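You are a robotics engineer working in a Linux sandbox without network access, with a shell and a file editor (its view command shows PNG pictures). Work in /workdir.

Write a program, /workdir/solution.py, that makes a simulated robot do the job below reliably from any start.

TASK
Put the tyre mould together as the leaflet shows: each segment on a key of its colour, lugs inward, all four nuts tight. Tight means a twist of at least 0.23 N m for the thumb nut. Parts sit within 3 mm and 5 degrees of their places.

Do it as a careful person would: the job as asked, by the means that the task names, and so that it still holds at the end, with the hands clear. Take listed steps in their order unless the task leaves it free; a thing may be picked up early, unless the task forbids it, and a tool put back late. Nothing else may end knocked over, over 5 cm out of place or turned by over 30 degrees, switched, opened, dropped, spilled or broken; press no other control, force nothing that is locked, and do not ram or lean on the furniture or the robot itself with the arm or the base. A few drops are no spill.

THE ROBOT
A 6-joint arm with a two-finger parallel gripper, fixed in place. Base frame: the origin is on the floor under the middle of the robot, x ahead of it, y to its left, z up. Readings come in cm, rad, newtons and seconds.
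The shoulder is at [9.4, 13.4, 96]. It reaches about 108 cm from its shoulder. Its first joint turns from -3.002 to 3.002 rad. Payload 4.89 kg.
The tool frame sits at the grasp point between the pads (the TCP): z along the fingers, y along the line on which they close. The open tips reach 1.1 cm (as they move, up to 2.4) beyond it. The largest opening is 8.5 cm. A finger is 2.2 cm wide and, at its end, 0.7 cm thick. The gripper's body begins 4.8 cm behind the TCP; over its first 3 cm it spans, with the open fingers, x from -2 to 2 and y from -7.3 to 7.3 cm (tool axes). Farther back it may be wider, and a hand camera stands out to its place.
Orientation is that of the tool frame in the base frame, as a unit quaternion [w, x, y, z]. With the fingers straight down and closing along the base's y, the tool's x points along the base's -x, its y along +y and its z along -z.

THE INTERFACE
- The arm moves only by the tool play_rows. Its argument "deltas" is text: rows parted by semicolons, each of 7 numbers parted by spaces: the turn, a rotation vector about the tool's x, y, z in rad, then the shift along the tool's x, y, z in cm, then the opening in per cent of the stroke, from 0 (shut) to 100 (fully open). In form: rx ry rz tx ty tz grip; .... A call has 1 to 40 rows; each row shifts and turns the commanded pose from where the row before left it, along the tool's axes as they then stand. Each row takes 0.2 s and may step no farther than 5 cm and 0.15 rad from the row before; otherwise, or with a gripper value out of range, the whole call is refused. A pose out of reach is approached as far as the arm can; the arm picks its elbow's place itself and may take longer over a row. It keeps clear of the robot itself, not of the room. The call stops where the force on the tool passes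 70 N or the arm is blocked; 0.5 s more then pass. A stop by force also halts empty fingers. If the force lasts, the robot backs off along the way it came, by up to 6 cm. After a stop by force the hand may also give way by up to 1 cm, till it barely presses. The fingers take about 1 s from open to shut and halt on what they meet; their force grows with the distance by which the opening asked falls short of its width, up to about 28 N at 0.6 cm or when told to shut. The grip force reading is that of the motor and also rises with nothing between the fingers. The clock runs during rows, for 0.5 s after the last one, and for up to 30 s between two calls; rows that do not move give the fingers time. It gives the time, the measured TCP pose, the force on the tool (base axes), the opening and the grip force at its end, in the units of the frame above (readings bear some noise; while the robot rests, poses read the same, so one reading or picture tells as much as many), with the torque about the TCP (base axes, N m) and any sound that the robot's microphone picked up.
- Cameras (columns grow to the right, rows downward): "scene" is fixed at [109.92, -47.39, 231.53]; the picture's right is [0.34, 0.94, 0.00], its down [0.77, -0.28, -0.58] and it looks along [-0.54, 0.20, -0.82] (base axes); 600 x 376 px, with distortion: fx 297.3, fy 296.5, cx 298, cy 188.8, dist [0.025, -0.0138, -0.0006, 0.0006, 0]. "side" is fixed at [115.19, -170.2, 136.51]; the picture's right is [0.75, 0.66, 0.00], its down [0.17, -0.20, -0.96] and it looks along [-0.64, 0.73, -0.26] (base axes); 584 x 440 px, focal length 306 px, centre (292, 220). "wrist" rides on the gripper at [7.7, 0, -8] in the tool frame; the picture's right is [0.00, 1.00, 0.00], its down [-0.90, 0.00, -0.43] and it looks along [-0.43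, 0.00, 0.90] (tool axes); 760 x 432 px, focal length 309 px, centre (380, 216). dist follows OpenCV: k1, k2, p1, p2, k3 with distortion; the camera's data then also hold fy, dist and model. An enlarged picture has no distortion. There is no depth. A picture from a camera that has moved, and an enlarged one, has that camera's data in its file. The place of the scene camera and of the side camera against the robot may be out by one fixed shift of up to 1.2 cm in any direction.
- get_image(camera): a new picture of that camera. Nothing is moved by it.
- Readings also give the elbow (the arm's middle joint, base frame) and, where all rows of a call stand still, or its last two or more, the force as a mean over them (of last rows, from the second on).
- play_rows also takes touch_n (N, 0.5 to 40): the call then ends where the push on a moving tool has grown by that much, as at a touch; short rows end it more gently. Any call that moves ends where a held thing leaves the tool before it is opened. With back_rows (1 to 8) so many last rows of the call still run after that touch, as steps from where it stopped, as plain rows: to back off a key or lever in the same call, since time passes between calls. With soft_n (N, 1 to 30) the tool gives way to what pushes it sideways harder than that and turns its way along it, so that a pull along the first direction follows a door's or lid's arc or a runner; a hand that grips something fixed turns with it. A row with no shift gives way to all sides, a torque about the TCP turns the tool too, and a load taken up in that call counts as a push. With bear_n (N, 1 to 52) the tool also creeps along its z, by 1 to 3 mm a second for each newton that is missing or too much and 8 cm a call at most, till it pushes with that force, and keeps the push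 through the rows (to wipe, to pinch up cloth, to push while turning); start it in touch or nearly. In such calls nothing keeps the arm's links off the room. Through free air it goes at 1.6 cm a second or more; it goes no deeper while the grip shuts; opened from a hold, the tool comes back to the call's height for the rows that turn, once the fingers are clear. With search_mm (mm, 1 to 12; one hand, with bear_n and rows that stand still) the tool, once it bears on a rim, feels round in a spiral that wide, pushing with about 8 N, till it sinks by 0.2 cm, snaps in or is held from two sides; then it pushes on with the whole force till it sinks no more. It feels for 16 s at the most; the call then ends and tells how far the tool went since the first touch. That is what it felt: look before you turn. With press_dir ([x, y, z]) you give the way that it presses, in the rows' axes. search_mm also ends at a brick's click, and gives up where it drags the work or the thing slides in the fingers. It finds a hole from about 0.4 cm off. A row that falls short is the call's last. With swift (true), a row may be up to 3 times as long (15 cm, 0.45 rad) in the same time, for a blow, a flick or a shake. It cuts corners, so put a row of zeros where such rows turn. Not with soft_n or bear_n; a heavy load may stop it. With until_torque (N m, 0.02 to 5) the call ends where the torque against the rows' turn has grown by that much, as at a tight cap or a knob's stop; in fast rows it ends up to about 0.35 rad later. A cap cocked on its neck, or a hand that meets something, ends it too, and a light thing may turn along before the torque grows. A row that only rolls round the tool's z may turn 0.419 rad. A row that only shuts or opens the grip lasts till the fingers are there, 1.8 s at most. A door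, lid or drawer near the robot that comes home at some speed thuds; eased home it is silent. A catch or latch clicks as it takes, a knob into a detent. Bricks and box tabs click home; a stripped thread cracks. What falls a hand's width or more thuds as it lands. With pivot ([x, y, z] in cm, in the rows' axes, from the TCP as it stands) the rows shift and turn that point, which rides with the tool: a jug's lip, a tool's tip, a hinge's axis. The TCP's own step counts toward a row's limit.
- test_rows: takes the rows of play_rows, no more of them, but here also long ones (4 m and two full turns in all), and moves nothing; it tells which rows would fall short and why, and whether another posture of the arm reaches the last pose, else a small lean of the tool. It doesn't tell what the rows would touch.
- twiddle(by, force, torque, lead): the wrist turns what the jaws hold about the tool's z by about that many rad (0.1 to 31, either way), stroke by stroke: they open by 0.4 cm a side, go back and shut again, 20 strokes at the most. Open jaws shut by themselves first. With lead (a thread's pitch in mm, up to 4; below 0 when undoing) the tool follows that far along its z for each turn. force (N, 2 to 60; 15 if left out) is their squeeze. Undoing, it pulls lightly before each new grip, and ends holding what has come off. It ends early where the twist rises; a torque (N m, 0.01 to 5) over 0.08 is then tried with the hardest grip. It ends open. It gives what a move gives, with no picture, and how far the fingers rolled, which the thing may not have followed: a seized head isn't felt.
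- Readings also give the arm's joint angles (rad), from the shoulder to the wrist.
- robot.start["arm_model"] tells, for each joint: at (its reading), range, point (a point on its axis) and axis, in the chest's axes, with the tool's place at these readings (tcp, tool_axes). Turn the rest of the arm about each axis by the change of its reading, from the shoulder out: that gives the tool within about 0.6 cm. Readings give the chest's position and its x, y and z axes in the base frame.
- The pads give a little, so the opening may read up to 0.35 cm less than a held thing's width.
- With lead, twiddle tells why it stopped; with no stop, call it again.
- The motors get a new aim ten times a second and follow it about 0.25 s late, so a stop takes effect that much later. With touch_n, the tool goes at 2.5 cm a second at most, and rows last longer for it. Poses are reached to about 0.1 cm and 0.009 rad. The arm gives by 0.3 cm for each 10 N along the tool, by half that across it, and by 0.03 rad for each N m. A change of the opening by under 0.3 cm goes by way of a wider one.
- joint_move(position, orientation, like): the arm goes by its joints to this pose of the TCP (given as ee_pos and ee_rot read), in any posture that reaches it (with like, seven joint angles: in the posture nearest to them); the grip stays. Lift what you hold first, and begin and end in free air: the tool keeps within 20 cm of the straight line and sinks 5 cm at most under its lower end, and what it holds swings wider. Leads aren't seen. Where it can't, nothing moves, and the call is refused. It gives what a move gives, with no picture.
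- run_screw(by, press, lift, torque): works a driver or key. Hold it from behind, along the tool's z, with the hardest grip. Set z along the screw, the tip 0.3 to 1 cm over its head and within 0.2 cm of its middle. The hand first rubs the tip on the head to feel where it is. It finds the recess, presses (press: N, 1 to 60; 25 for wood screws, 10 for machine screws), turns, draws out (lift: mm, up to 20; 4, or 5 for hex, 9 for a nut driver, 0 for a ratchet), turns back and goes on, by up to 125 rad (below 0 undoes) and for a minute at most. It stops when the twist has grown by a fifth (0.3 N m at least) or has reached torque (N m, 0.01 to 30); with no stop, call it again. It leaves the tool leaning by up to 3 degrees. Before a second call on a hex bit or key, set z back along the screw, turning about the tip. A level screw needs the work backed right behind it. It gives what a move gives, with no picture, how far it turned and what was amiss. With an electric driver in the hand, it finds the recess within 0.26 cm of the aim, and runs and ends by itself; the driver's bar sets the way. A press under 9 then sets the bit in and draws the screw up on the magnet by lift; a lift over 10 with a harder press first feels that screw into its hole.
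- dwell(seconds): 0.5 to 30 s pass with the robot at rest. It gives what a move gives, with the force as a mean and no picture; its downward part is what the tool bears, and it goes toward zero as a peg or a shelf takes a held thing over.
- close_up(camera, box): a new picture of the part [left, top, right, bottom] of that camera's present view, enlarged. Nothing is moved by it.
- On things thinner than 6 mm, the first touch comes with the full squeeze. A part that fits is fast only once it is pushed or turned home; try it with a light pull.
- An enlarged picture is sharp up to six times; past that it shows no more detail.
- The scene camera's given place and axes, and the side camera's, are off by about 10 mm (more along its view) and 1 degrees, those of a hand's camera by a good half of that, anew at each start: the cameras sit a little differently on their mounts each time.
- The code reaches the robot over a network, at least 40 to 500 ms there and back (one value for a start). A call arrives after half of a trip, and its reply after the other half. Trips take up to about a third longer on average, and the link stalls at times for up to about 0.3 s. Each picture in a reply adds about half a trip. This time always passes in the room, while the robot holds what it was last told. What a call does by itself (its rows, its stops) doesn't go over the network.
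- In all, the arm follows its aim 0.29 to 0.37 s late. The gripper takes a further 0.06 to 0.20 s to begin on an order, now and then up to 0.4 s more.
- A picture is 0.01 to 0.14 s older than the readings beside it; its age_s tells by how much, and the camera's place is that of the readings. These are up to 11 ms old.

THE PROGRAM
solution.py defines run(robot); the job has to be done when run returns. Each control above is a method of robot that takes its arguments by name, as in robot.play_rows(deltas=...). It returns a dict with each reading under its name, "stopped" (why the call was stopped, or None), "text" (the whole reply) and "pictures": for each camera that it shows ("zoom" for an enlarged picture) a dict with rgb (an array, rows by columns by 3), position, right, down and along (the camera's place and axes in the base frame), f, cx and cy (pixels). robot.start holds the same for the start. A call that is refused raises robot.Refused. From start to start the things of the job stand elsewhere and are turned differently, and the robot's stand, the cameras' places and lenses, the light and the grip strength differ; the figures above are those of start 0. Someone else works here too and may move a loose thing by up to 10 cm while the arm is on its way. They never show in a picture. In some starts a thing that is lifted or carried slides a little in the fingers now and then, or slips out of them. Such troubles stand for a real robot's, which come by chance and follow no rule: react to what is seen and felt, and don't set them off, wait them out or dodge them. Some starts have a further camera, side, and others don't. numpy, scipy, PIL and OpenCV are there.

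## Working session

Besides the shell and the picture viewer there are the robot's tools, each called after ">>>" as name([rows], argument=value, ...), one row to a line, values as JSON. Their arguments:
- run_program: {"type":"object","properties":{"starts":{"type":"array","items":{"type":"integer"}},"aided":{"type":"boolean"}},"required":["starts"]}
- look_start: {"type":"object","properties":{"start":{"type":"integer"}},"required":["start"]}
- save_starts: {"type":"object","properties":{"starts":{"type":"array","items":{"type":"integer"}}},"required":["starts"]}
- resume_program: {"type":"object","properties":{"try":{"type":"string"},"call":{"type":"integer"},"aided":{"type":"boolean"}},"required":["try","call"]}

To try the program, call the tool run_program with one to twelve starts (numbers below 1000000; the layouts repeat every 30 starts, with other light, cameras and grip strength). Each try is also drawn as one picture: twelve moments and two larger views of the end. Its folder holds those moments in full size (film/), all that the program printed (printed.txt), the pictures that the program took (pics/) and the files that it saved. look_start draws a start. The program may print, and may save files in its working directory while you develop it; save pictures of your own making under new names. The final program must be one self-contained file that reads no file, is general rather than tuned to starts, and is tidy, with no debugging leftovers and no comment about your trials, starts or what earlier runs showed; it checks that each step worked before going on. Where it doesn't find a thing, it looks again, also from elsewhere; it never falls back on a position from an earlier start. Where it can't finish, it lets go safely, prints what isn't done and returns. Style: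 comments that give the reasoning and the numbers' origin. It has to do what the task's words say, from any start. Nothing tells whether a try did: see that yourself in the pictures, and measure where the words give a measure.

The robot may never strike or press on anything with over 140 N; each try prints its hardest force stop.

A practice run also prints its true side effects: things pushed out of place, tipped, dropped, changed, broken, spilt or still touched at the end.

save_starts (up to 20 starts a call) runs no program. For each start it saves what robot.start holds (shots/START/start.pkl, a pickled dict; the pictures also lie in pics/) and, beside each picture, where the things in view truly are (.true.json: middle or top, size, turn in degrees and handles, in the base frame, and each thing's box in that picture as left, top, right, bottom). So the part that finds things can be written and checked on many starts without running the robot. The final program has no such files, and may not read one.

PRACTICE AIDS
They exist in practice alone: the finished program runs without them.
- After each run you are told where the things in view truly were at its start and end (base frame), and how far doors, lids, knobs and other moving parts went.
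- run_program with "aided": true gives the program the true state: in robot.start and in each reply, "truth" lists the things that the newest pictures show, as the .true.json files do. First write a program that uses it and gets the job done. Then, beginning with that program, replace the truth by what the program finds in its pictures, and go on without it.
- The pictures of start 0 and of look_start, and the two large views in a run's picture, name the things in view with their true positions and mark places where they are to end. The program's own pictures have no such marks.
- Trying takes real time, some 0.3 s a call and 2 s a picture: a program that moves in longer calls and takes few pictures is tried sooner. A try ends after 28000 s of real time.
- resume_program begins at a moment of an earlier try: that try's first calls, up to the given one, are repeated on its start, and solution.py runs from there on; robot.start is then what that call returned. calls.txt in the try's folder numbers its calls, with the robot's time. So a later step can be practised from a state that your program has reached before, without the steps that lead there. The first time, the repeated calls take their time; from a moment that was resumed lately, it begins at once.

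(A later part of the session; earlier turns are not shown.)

View /workdir/my/wr0.png

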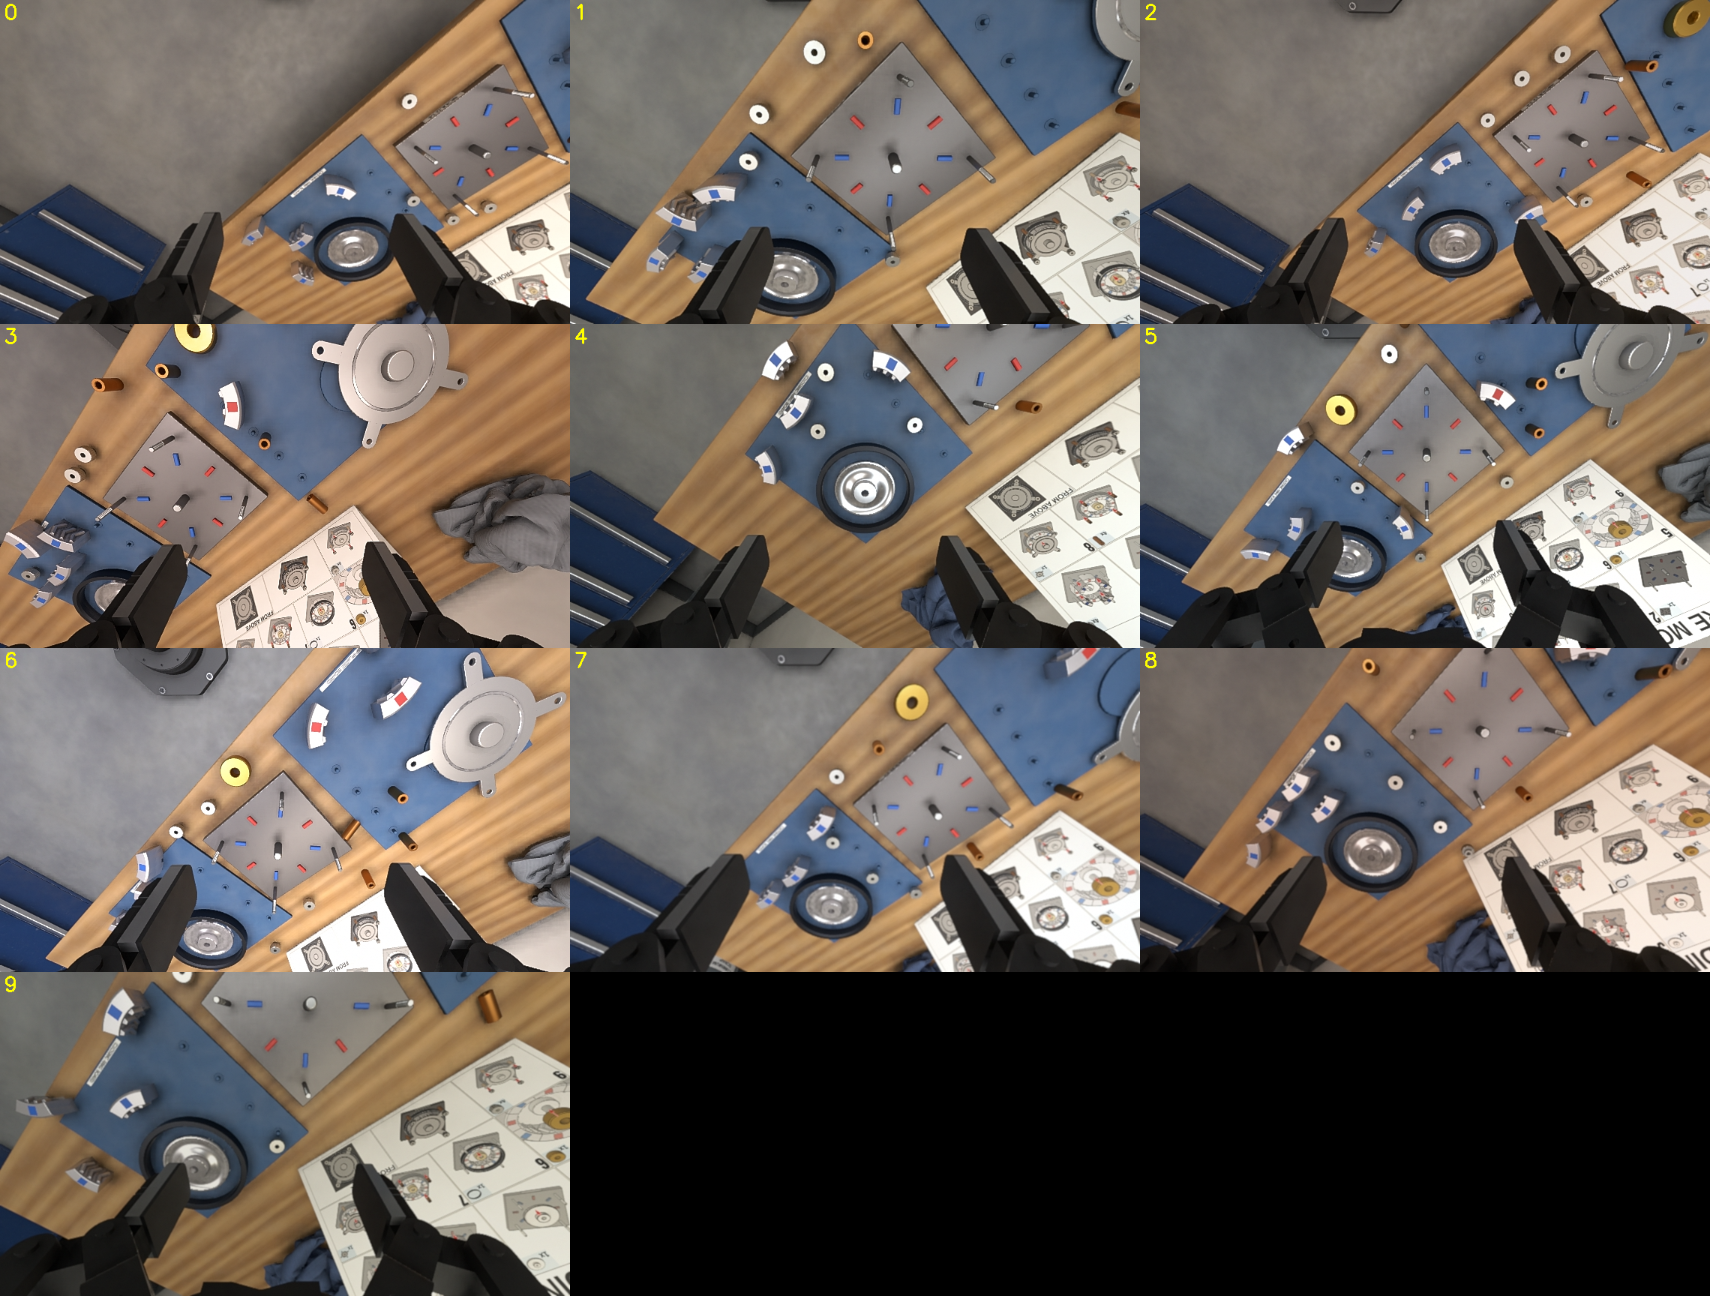

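View /workdir/my/wr1.png

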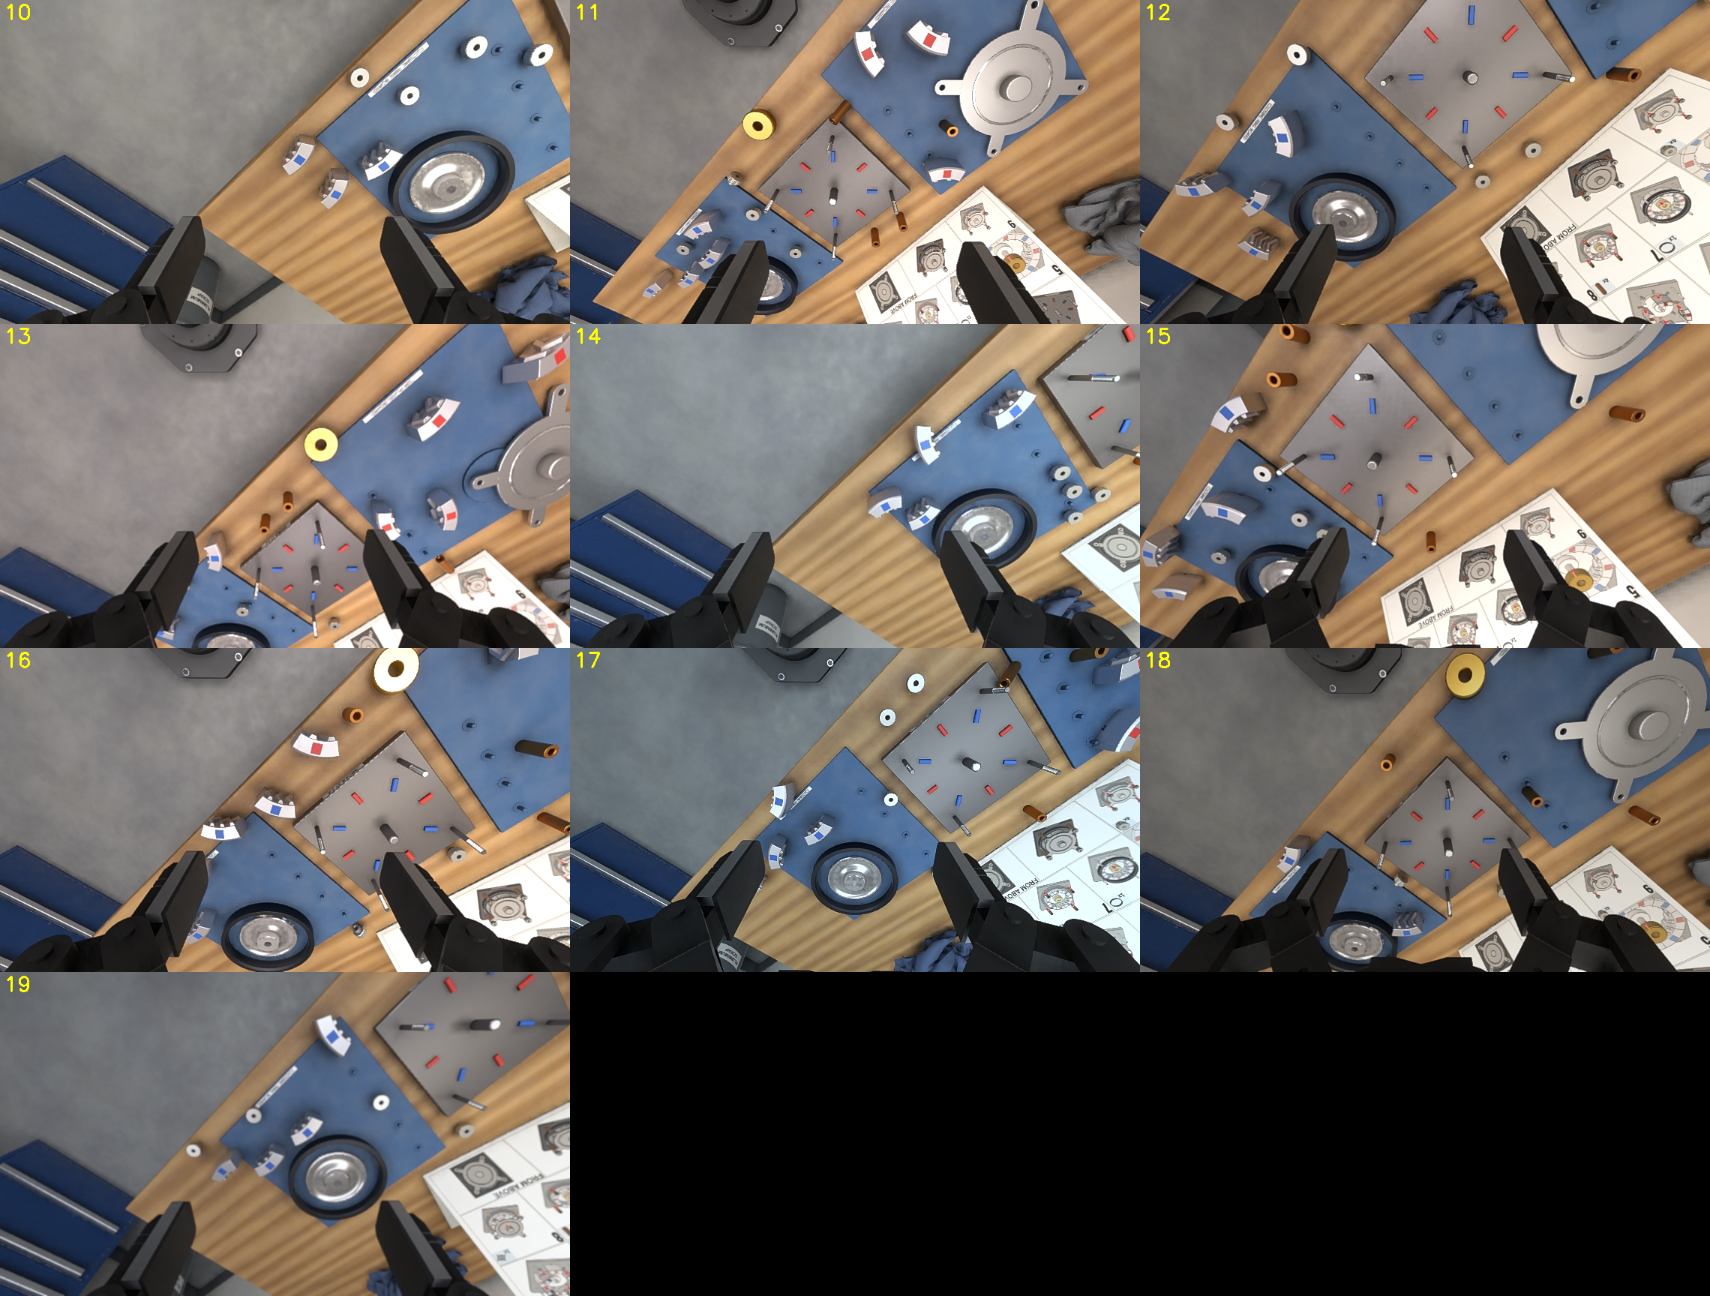

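View /workdir/my/wr2.png

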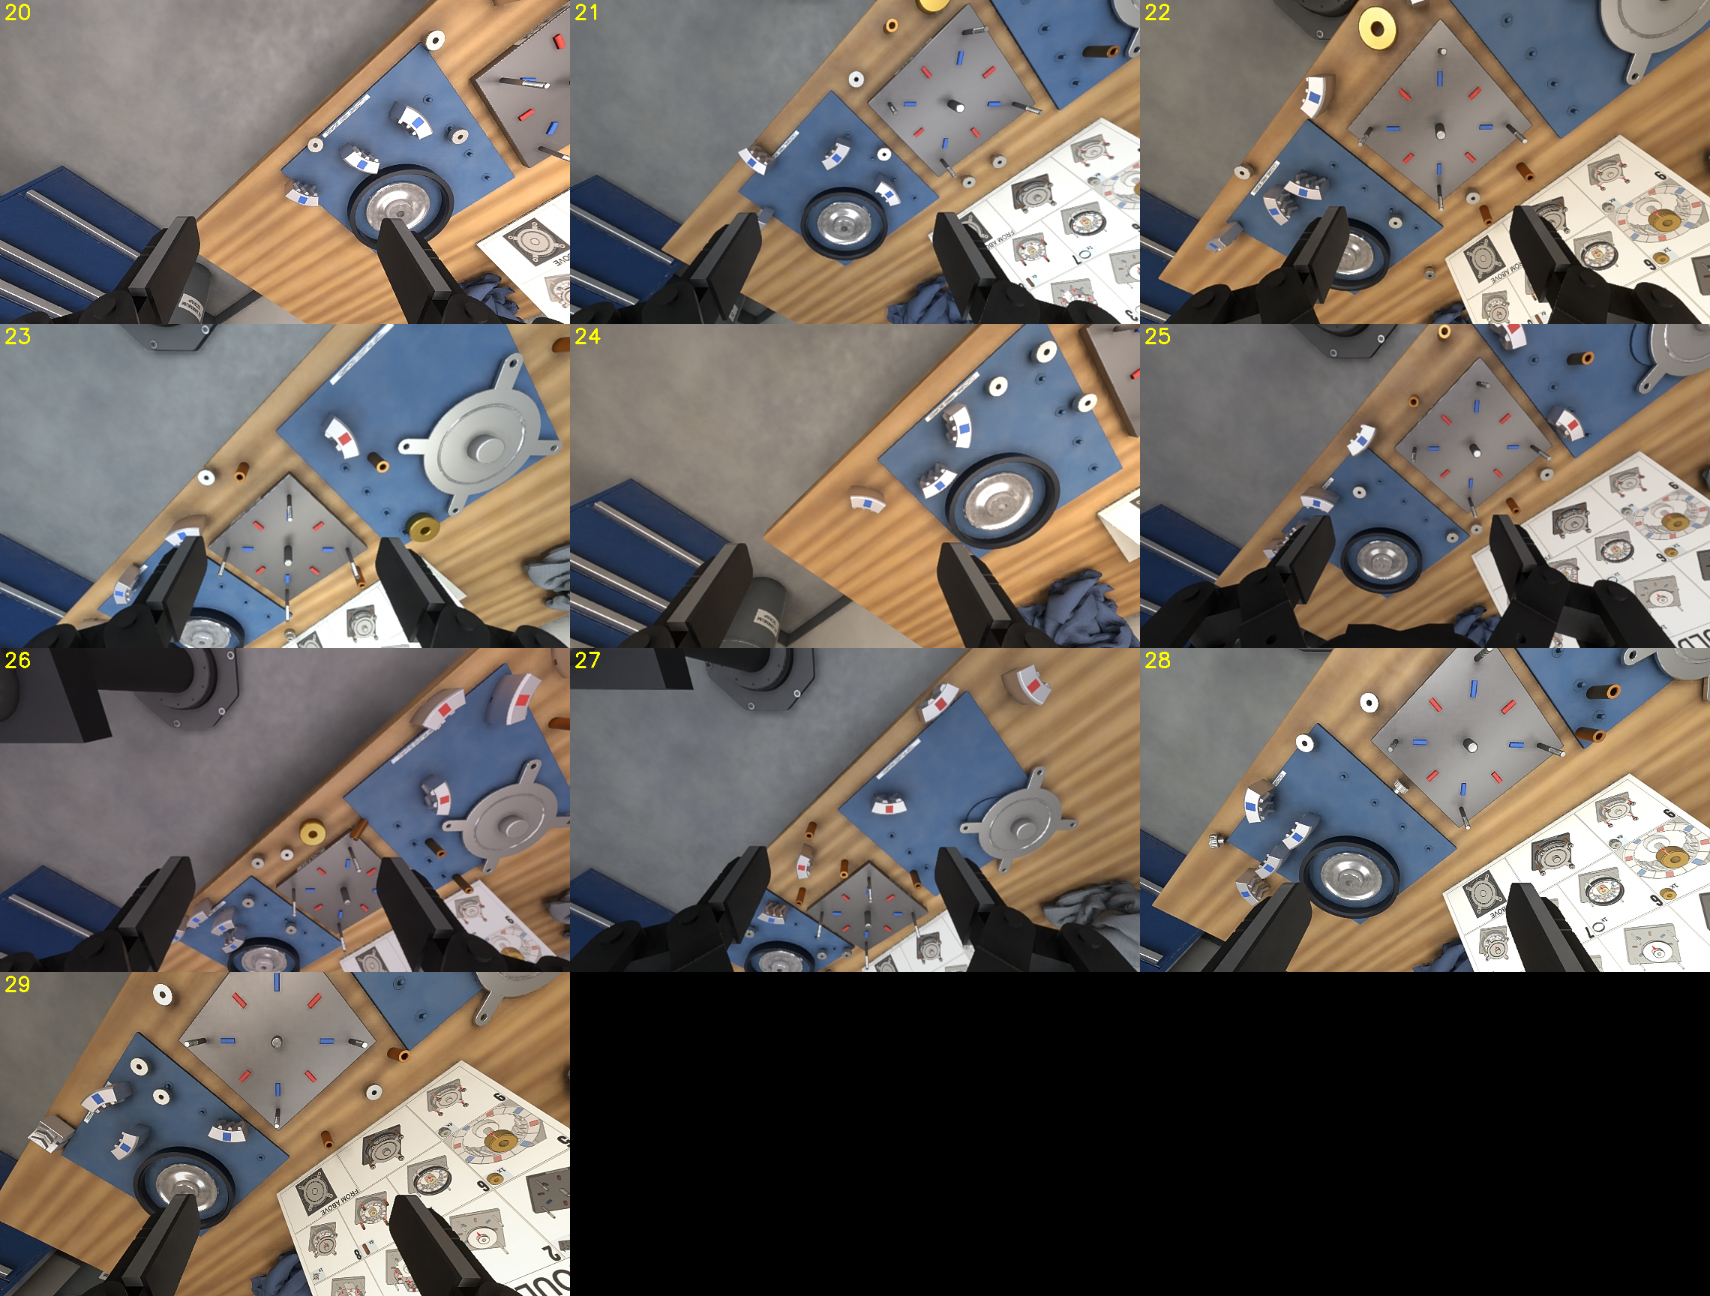

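```bash
cd /workdir; cat > my/lib0.py <<'E'
import numpy as np, cv2, pickle
from scipy.spatial.transform import Rotation as Rot
def quat2R(q): return Rot.from_quat([q[1],q[2],q[3],q[0]]).as_matrix()
def R2quat(R):
    q=Rot.from_matrix(R).as_quat(); return [q[3],q[0],q[1],q[2]]
def Rz(a): return Rot.from_rotvec([0,0,a]).as_matrix()
DOWN=np.diag([-1.,1,-1])
def down(yaw, pitch=0.): return Rz(yaw)@DOWN@Rot.from_rotvec([0,pitch,0]).as_matrix()
class Arm:
    def __init__(s,robot):
        s.r=robot; s.last=robot.start; s.grip=100
    @property
    def p(s): return np.array(s.last['ee_pos'],float)
    @property
    def R(s): return quat2R(s.last['ee_rot'])
    def rows(s,way,step=4.5,rstep=0.14):
        p,R=s.p,s.R; out=[]
        for (p1,R1,g) in way:
            p1=np.array(p1,float)
            rv=Rot.from_matrix(R.T@R1).as_rotvec()
            n=max(1,int(np.ceil(max(np.linalg.norm(p1-p)/step,np.linalg.norm(rv)/rstep))))
            d=(p1-p)/n
            for i in range(n):
                out.append(np.r_[rv/n,R.T@d,g])
                R=R@Rot.from_rotvec(rv/n).as_matrix()
            p=p1
        return out
    def play(s,rows,**k):
        for i in range(0,len(rows),40):
            s.last=s.r.play_rows(deltas='; '.join(' '.join('%.5f'%v for v in r) for r in rows[i:i+40]),**k)
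            if s.last['stopped']: break
        return s.last
    def go(s,p,R=None,g=None,step=4.5,**k):
        if g is not None: s.grip=g
        return s.play(s.rows([(p,s.R if R is None else R,s.grip)],step),**k)
def save(name,o):
    pickle.dump(o,open(name+'.pkl','wb'))
E
cat my/lib0.py > solution.py; cat >> solution.py <<'E'
def run(robot):
    a=Arm(robot)
    tr=robot.start['truth']
    print(tr)
    bed=[t for t in tr if t['name']=='keyed bed'][0]
    c=np.array(bed['centre'])
    R=down(np.pi/4)
    r=a.go([c[0]+3,c[1]+3,112],R)
    print(r['text']); print(r.keys(), r['pictures'].keys())
    r=robot.get_image(camera='wrist'); print(r['text']); print(r.keys())
    for b in ([190,100,570,316],[190,200,570,416]):
        r=robot.close_up(camera='wrist',box=b); print(r['text']); print({k:v for k,v in r['pictures']['zoom'].items() if k!='rgb'}, r['pictures']['zoom']['rgb'].shape)
    r=a.go([c[0]+8,c[1]+8,108],down(np.pi/4,-0.35))
    print(r['text'])
    r=robot.get_image(camera='wrist')
    for b in ([190,0,570,216],[190,100,570,316],[190,200,570,416]):
        r=robot.close_up(camera='wrist',box=b)
    r=a.go([c[0]-3,c[1]-3,108],down(np.pi/4,0.44))
    print(r['text'])
    r=robot.get_image(camera='wrist')
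    r=robot.close_up(camera='wrist',box=[190,100,570,316])
E
```

```text
(no output)
```

>>> run_program(starts=[0], aided=true)

```text
start 0: the program ran to its end; ended at 7 s after 12 calls; force stops 0; side effects: none; picture: runs/004_start0/film.png
truly, at the start (base frame, cm): keyed bed middle [60.1, 38.9, 78.4], turned -45.0 degrees; lower sidewall plate middle [88.4, 18.7, 75.9], turned -45.0 degrees; bead core middle [49.9, 63.1, 75.9], turned 132.0 degrees; closing ring middle [88.4, 18.7, 76.0], turned -45.0 degrees; upper sidewall plate middle [41.0, 74.9, 76.6], turned 42.0 degrees; coarse tread segment middle [18.2, 70.1, 76.2], turned 3.0 degrees; fine tread segment middle [68.8, 12.5, 77.0], turned 74.0 degrees; coarse tread segment middle [41.2, 51.0, 77.0], turned -27.0 degrees; fine tread segment middle [82.6, 4.9, 77.0], turned -45.0 degrees; coarse tread segment middle [21.6, 50.7, 76.7], turned -174.0 degrees; fine tread segment middle [81.6, -6.0, 76.7], turned 139.0 degrees; coarse tread segment middle [29.8, 43.4, 76.8], turned -136.0 degrees; fine tread segment middle [96.2, 6.3, 76.2], turned -123.0 degrees; distance bush middle [58.5, 59.0, 77.0], turned -98.0 degrees; distance bush middle [58.1, 67.2, 76.2], turned 114.0 degrees; distance bush middle [28.5, 64.7, 77.0], turned -7.0 degrees
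truly, at the end (base frame, cm): keyed bed middle [60.1, 38.9, 78.4], turned -45.0 degrees; lower sidewall plate middle [88.4, 18.7, 75.9], turned -45.0 degrees; bead core middle [49.9, 63.1, 75.9], turned 132.0 degrees; closing ring middle [88.4, 18.7, 76.0], turned -45.0 degrees; upper sidewall plate middle [41.0, 74.9, 76.6], turned 42.0 degrees; coarse tread segment middle [18.2, 70.1, 76.2], turned 3.0 degrees; fine tread segment middle [68.8, 12.5, 77.0], turned 74.0 degrees; coarse tread segment middle [41.2, 51.0, 77.0], turned -27.0 degrees; fine tread segment middle [82.6, 4.9, 77.0], turned -45.0 degrees; coarse tread segment middle [21.6, 50.7, 76.7], turned -174.0 degrees; fine tread segment middle [81.6, -6.0, 76.7], turned 139.0 degrees; coarse tread segment middle [29.8, 43.4, 76.8], turned -136.0 degrees; fine tread segment middle [96.2, 6.3, 76.2], turned -123.0 degrees; distance bush middle [58.5, 59.0, 77.0], turned -98.0 degrees; distance bush middle [58.1, 67.2, 76.2], turned 114.0 degrees; distance bush middle [28.5, 64.7, 77.0], turned -7.0 degrees
': 0, 'foot_top_z': [74.8, 79.2]}, {'name': 'distance bush', 'centre': [58.1, 67.2, 76.2], 'size': [1.8, 1.8, 4.4], 'yaw': 114.0, 'tilt': 0, 'foot_top_z': [74.0, 78.4]}, {'name': 'distance bush', 'centre': [28.5, 64.7, 77.0], 'size': [1.8, 1.8, 4.4], 'yaw': -7.0, 'tilt': 0, 'foot_top_z': [74.8, 79.2]}]
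t: 2.7
ee_pos: [63.3, 41.84, 111.98]
ee_rot: [-0.002, -0.382, 0.924, 0.001]
wrist_force: [-0.6, 0.4, -0.7]
ft_torque: [0.02, 0.01, 0.01]
finger_gap: 8.52
gripper_force: 0.1
joint angles: [0.44, 0.506, 0.0, 0.986, 1.491, 1.567, -0.344]
elbow: [24.49, 9.36, 133.21]
joints allow a turn about the tool's z of: [3.316, -2.618]
chest position: [0.01, 0.01, 96.02]
chest axes: [[1.0, 0.0002, -0.0001], [-0.0002, 1.0, 0.0], [0.0001, 0.0, 1.0]]
dict_keys(['stopped', 'text', 't', 'ee_pos', 'ee_rot', 'wrist_force', 'ft_torque', 'finger_gap', 'gripper_force', 'joint angles', 'elbow', "joints allow a turn about the tool's z of", 'chest position', 'chest axes', 'truth', 'pictures']) dict_keys([])
taken
dict_keys(['stopped', 'text', 'taken', 'truth', 'pictures'])
2.00 times; it has an f, cx and cy of its own
{'position': array([ 57.82,  36.41, 120.06]), 'right': array([-0.7057,  0.7085,  0.0043]), 'down': array([0.6416, 0.6365, 0.4281]), 'along': array([ 0.3006,  0.3049, -0.9037]), 'f': 618.7, 'cx': 380.0, 'cy': 232.0, 'age_s': 0.038} (432, 760, 3)
2.00 times; it has an f, cx and cy of its own
{'position': array([ 57.83,  36.41, 120.08]), 'right': array([-0.706 ,  0.7082,  0.002 ]), 'down': array([0.6409, 0.6376, 0.4276]), 'along': array([ 0.3015,  0.3031, -0.904 ]), 'f': 618.7, 'cx': 380.0, 'cy': 32.0, 'age_s': 0.025} (432, 760, 3)
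t: 4.2
ee_pos: [68.0, 46.75, 107.85]
ee_rot: [0.161, -0.376, 0.91, 0.064]
wrist_force: [-0.6, -0.7, 0.7]
ft_torque: [0.01, 0.03, 0.03]
finger_gap: 8.52
gripper_force: 0.0
joint angles: [0.438, 0.49, 0.0, 1.239, 2.059, 1.459, -0.328]
elbow: [23.54, 8.94, 133.46]
joints allow a turn about the tool's z of: [3.316, -2.618]
chest position: [-0.0, 0.01, 96.02]
chest axes: [[1.0, 0.0, 0.0001], [0.0, 1.0, 0.0], [-0.0001, 0.0, 1.0]]
t: 6.5
ee_pos: [57.0, 36.08, 108.07]
ee_rot: [-0.198, -0.375, 0.902, -0.082]
wrist_force: [-0.2, 0.2, 0.1]
ft_torque: [-0.01, 0.0, 0.02]
finger_gap: 8.52
gripper_force: 0.0
joint angles: [0.454, 0.569, 0.0, 0.942, 1.101, 1.709, -0.305]
elbow: [26.3, 10.82, 131.76]
joints allow a turn about the tool's z of: [3.316, -2.618]
chest position: [0.02, 0.02, 96.02]
chest axes: [[1.0, 0.0, 0.0], [0.0, 1.0, -0.0001], [0.0, 0.0001, 1.0]]
```

```bash
cd /workdir; ls -R runs/004_start0 | head -70; cat runs/004_start0/calls.txt | cut -c1-200
```

```text
runs/004_start0:
calls.txt
film
film.png
pics
printed.txt
solution.py

runs/004_start0/film:
00_0s.png
01_0s.png
02_0s.png
03_7s.png
04_7s.png
05_7s.png
06_7s.png
07_7s.png
08_7s.png
09_7s.png
10_7s.png
11_7s.png

runs/004_start0/pics:
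000_scene.json
000_scene.png
000_side.json
000_side.png
000_wrist.json
000_wrist.png
002_wrist.json
002_wrist.png
003_zoom.json
003_zoom.png
004_zoom.json
004_zoom.png
006_wrist.json
006_wrist.png
007_zoom.json
007_zoom.png
008_zoom.json
008_zoom.png
009_zoom.json
009_zoom.png
012_wrist.json
012_wrist.png
013_zoom.json
013_zoom.png
1 2.7 s play_rows
2 2.7 s get_image
3 2.8 s close_up
4 2.9 s close_up
5 4.2 s play_rows
6 4.3 s get_image
7 4.4 s close_up
8 4.5 s close_up
9 4.6 s close_up
10 6.5 s play_rows
11 6.6 s get_image
12 6.7 s close_up
```

View /workdir/runs/004_start0/film.png

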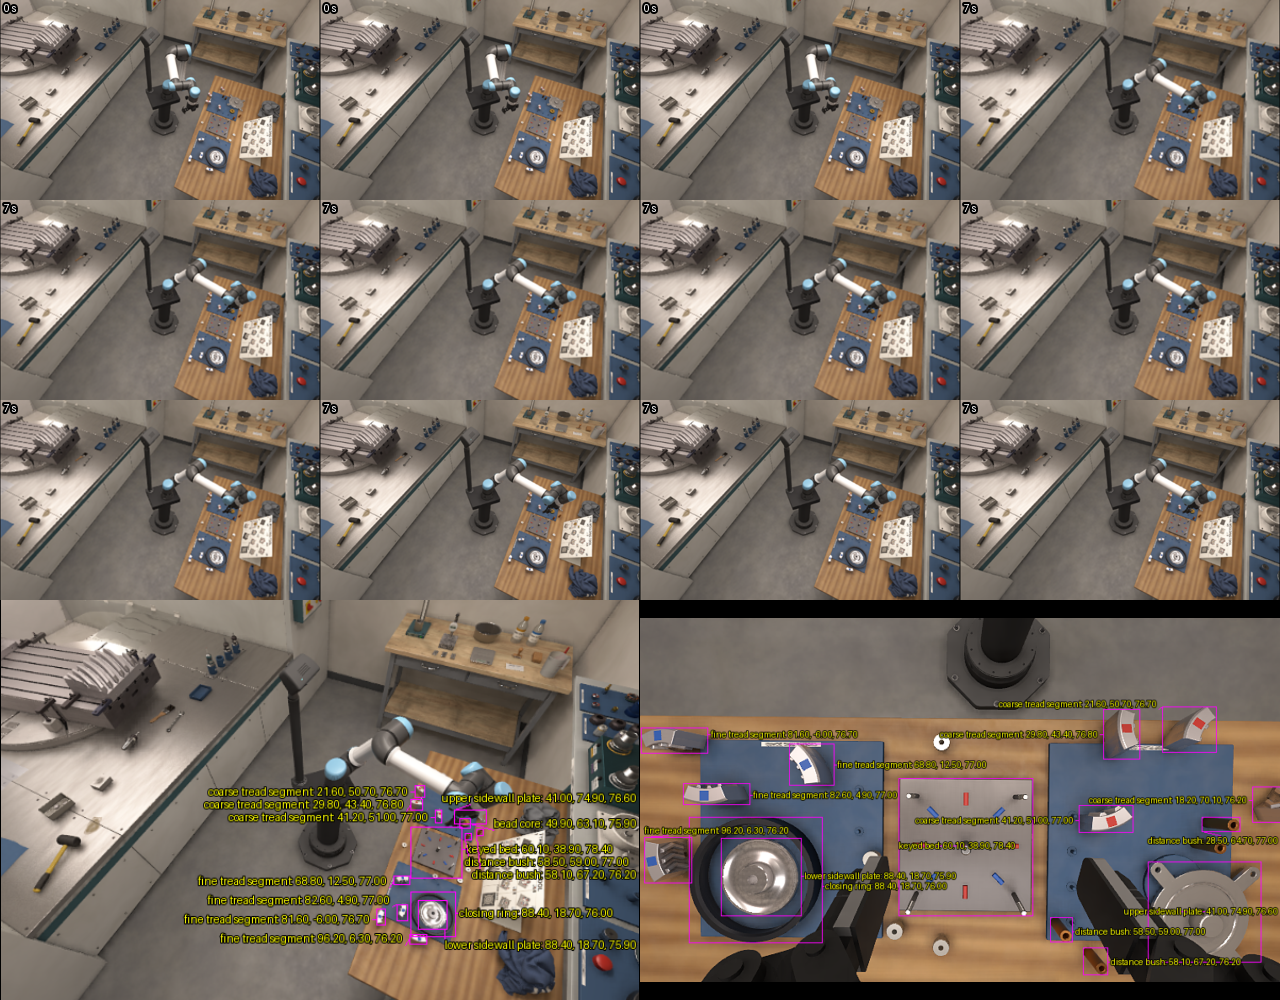

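```bash
cd /workdir; python3 -c "
import cv2,numpy as np
d='runs/004_start0/pics/'
ims=[cv2.imread(d+n+'.png')[::-1,::-1] for n in ['006_wrist','009_zoom','008_zoom','007_zoom','002_wrist','013_zoom']]
cv2.imwrite('my/a.png',np.vstack([np.hstack(ims[i*2:i*2+2]) for i in range(3)]))
"
```

```text
(no output)
```

View /workdir/my/a.png

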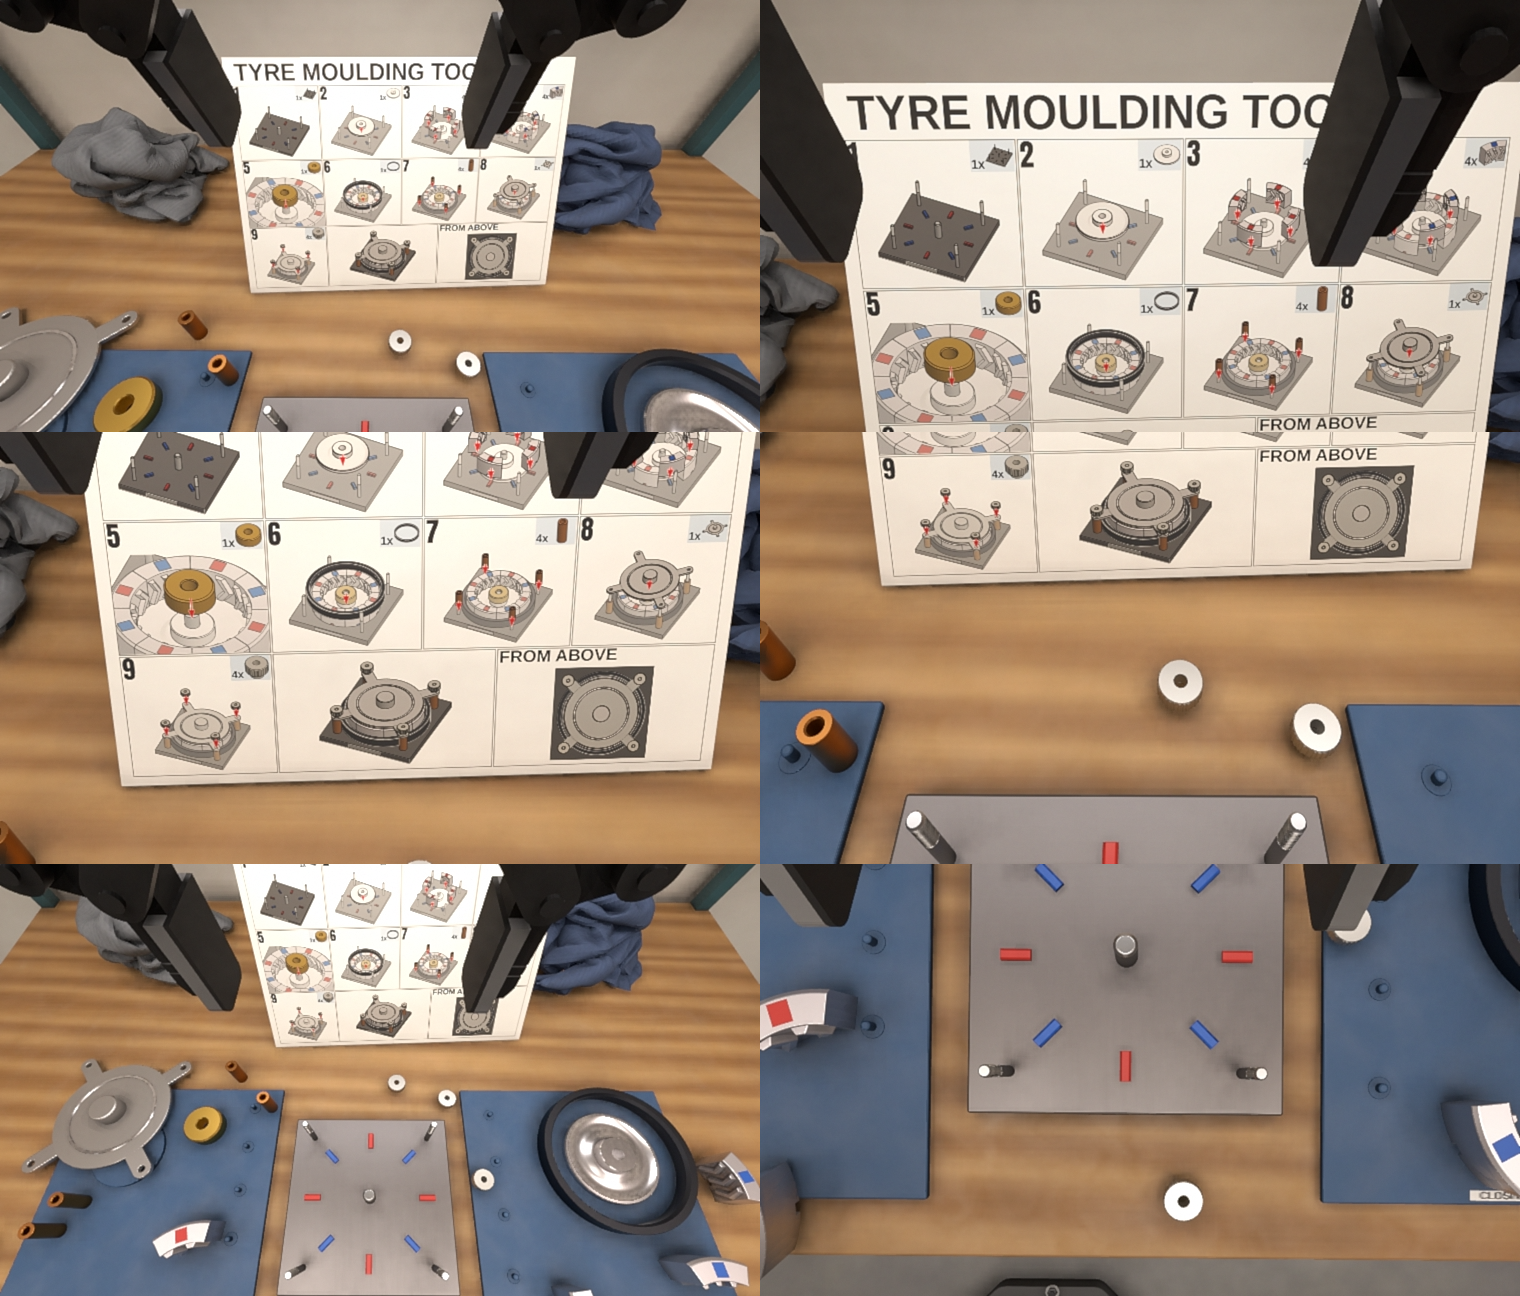

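```bash
cd /workdir; cat >> my/lib0.py <<'E'
CAMP=np.array([7.7,0,-8.])
def campose(target,az,el,dist):
    """tool pose so that camera looks at target from direction az (camera looks toward az), el=angle from vertical"""
    R=down(az,0.444-el)
    al=R@np.array([-0.43,0,0.903])
    return np.array(target)-dist*al-R@CAMP,R
def proj(c,P):
    d=np.array(P,float)-c['position']
    z=d@c['along']
    return np.stack([c['cx']+c['f']*(d@c['right'])/z,c['cy']+c['f']*(d@c['down'])/z],-1)
def zoom_at(robot,cam,P,k):
    u,v=proj(cam,P); w,h=760/k,432/k
    u=np.clip(u,w/2,760-w/2); v=np.clip(v,h/2,432-h/2)
    return robot.close_up(camera='wrist',box=[int(u-w/2),int(v-h/2),int(u+w/2),int(v+h/2)])['pictures']['zoom']
def camof(a):
    R=a.R
    return dict(position=a.p+R@CAMP,right=R[:,1],down=R@np.array([-.903,0,-.43]),along=R@np.array([-.43,0,.903]),f=309.3,cx=380,cy=216)
E
cat my/lib0.py > solution.py; cat >> solution.py <<'E'
def run(robot):
    a=Arm(robot)
    tr=robot.start['truth']
    bed=[t for t in tr if t['name']=='keyed bed'][0]
    c=np.array(bed['centre'])
    r=a.go([c[0]+8,c[1]+8,108],down(np.pi/4,-0.6))
    r=robot.get_image(camera='wrist')
    for v in (130,190,250):
        for u in (250,360,470):
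            r=robot.close_up(camera='wrist',box=[u-63,v-36,u+63,v+36])
    def view(P,az,el,dist,k):
        p,R=campose(P,az,el,dist)
        a.go([*a.p[:2],max(a.p[2],98)])
        a.go([*p[:2],max(p[2],98)],R)
        r=a.go(p,R); print(P,az,el,p.round(1),r['ee_pos'],r['stopped'])
        robot.dwell(seconds=0.5)
        zoom_at(robot,camof(a),P,k)
    view([60.1,38.9,77],np.pi/4,0.0,32,1.6)
    view([60.1,38.9,78],np.pi/4,1.0,32,2.5)
    view([88.4,18.7,76],np.pi/4,0.0,30,1.8)
    view([88.4,18.7,76],0,0.9,30,2.2)
    view([68.8,12.5,77],0,0.0,27,5)
    view([68.8,12.5,77],-0.3,1.1,27,5)
    view([68.8,12.5,77],1.3,1.1,27,5)
    view([68.8,12.5,77],2.4,1.0,27,5)
    view([41.2,51,77],1.0,0.0,27,5)
    view([41.2,51,77],1.1,1.1,27,5)
    view([41,74.9,76.6],1.1,0.0,32,1.6)
    view([41,74.9,76.6],1.1,1.1,30,2.2)
    view([49.9,63.1,76],1.1,1.1,28,4)
E
```

```text
(no output)
```

>>> run_program(starts=[0], aided=true)

```text
start 0: the program ran to its end; ended at 78 s after 76 calls; force stops 0; side effects: none; picture: runs/005_start0/film.png
truly, at the start (base frame, cm): keyed bed middle [60.1, 38.9, 78.4], turned -45.0 degrees; lower sidewall plate middle [88.4, 18.7, 75.9], turned -45.0 degrees; bead core middle [49.9, 63.1, 75.9], turned 132.0 degrees; closing ring middle [88.4, 18.7, 76.0], turned -45.0 degrees; upper sidewall plate middle [41.0, 74.9, 76.6], turned 42.0 degrees; coarse tread segment middle [18.2, 70.1, 76.2], turned 3.0 degrees; fine tread segment middle [68.8, 12.5, 77.0], turned 74.0 degrees; coarse tread segment middle [41.2, 51.0, 77.0], turned -27.0 degrees; fine tread segment middle [82.6, 4.9, 77.0], turned -45.0 degrees; coarse tread segment middle [21.6, 50.7, 76.7], turned -174.0 degrees; fine tread segment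 middle [81.6, -6.0, 76.7], turned 139.0 degrees; coarse tread segment middle [29.8, 43.4, 76.8], turned -136.0 degrees; fine tread segment middle [96.2, 6.3, 76.2], turned -123.0 degrees; distance bush middle [58.5, 59.0, 77.0], turned -98.0 degrees; distance bush middle [58.1, 67.2, 76.2], turned 114.0 degrees; distance bush middle [28.5, 64.7, 77.0], turned -7.0 degrees
truly, at the end (base frame, cm): keyed bed middle [60.1, 38.9, 78.4], turned -45.0 degrees; lower sidewall plate middle [88.4, 18.7, 75.9], turned -45.0 degrees; bead core middle [49.9, 63.1, 75.9], turned 132.0 degrees; closing ring middle [88.4, 18.7, 76.0], turned -45.0 degrees; upper sidewall plate middle [41.0, 74.9, 76.6], turned 42.0 degrees; coarse tread segment middle [18.2, 70.1, 76.2], turned 3.0 degrees; fine tread segment middle [68.8, 12.5, 77.0], turned 74.0 degrees; coarse tread segment middle [41.2, 51.0, 77.0], turned -27.0 degrees; fine tread segment middle [82.6, 4.9, 77.0], turned -45.0 degrees; coarse tread segment middle [21.6, 50.7, 76.7], turned -174.0 degrees; fine tread segment middle [81.6, -6.0, 76.7], turned 139.0 degrees; coarse tread segment middle [29.8, 43.4, 76.8], turned -136.0 degrees; fine tread segment middle [96.2, 6.3, 76.2], turned -123.0 degrees; distance bush middle [58.5, 59.0, 77.0], turned -98.0 degrees; distance bush middle [58.1, 67.2, 76.2], turned 114.0 degrees; distance bush middle [28.5, 64.7, 77.0], turned -7.0 degrees
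[60.1, 38.9, 77] 0.7853981633974483 0.0 [62.6 41.4 98.5] [62.64, 41.41, 98.36] None
[60.1, 38.9, 78] 0.7853981633974483 1.0 [48.7 27.5 92.6] [48.98, 27.38, 92.43] None
[88.4, 18.7, 76] 0.7853981633974483 0.0 [90.9 21.2 95.5] [84.49, 22.0, 97.78] None
[88.4, 18.7, 76] 0 0.9 [75.3 18.7 90.8] [75.45, 18.64, 90.78] None
[68.8, 12.5, 77] 0 0.0 [72.3 12.5 93.5] [72.23, 12.67, 93.54] None
[68.8, 12.5, 77] -0.3 1.1 [56.3 16.4 87.6] [56.44, 16.15, 87.74] None
[68.8, 12.5, 77] 1.3 1.1 [65.3 -0.1 87.6] [65.23, -0.3, 87.7] None
[68.8, 12.5, 77] 2.4 1.0 [77.6  4.4 88.8] [77.46, 4.43, 88.71] None
[41.2, 51, 77] 1.0 0.0 [43.1 53.9 93.5] [43.14, 54.04, 93.23] None
[41.2, 51, 77] 1.1 1.1 [35.3 39.3 87.6] [34.97, 39.55, 87.49] None
[41, 74.9, 76.6] 1.1 0.0 [42.6 78.  98.1] [41.31, 72.49, 97.83] None
[41, 74.9, 76.6] 1.1 1.1 [33.8 60.9 88.6] [34.04, 61.2, 88.51] None
[49.9, 63.1, 76] 1.1 1.1 [43.6 50.6 87. ] [43.3, 50.63, 87.03] None
```

```bash
cd /workdir; cat > my/m.py <<'E'
import cv2,numpy as np,sys,glob
# usage: m.py out cols scale flip files...
out,cols,sc,flip=sys.argv[1],int(sys.argv[2]),float(sys.argv[3]),int(sys.argv[4])
ims=[]
for f in sys.argv[5:]:
    im=cv2.imread(f)
    if flip: im=im[::-1,::-1].copy()
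    if ims: im=cv2.resize(im,(ims[0].shape[1],ims[0].shape[0]),interpolation=cv2.INTER_AREA)
    else: im=cv2.resize(im,None,fx=sc,fy=sc,interpolation=cv2.INTER_AREA)
    cv2.putText(im,f.split('/')[-1][:-4],(3,14),0,0.5,(0,255,255),1)
    ims.append(im)
while len(ims)%cols: ims.append(np.zeros_like(ims[0]))
cv2.imwrite(out,np.vstack([np.hstack(ims[i:i+cols]) for i in range(0,len(ims),cols)]))
E
cd runs/005_start0/pics; ls *zoom.png | tr '\n' ' '; F=($(ls *zoom.png)); python3 /workdir/my/m.py /workdir/my/a.png 3 0.8 1 ${F[8]} ${F[7]} ${F[6]} ${F[5]} ${F[4]} ${F[3]} ${F[2]} ${F[1]} ${F[0]};  python3 /workdir/my/m.py /workdir/my/b.png 2 1 1 ${F[@]:9:6}; python3 /workdir/my/m.py /workdir/my/c.png 2 1 1 ${F[@]:15:7}
```

```text
003_zoom.png 004_zoom.png 005_zoom.png 006_zoom.png 007_zoom.png 008_zoom.png 009_zoom.png 010_zoom.png 011_zoom.png 017_zoom.png 023_zoom.png 029_zoom.png 035_zoom.png 041_zoom.png 047_zoom.png 053_zoom.png 059_zoom.png 065_zoom.png 071_zoom.png 077_zoom.png 083_zoom.png 089_zoom.png 
```

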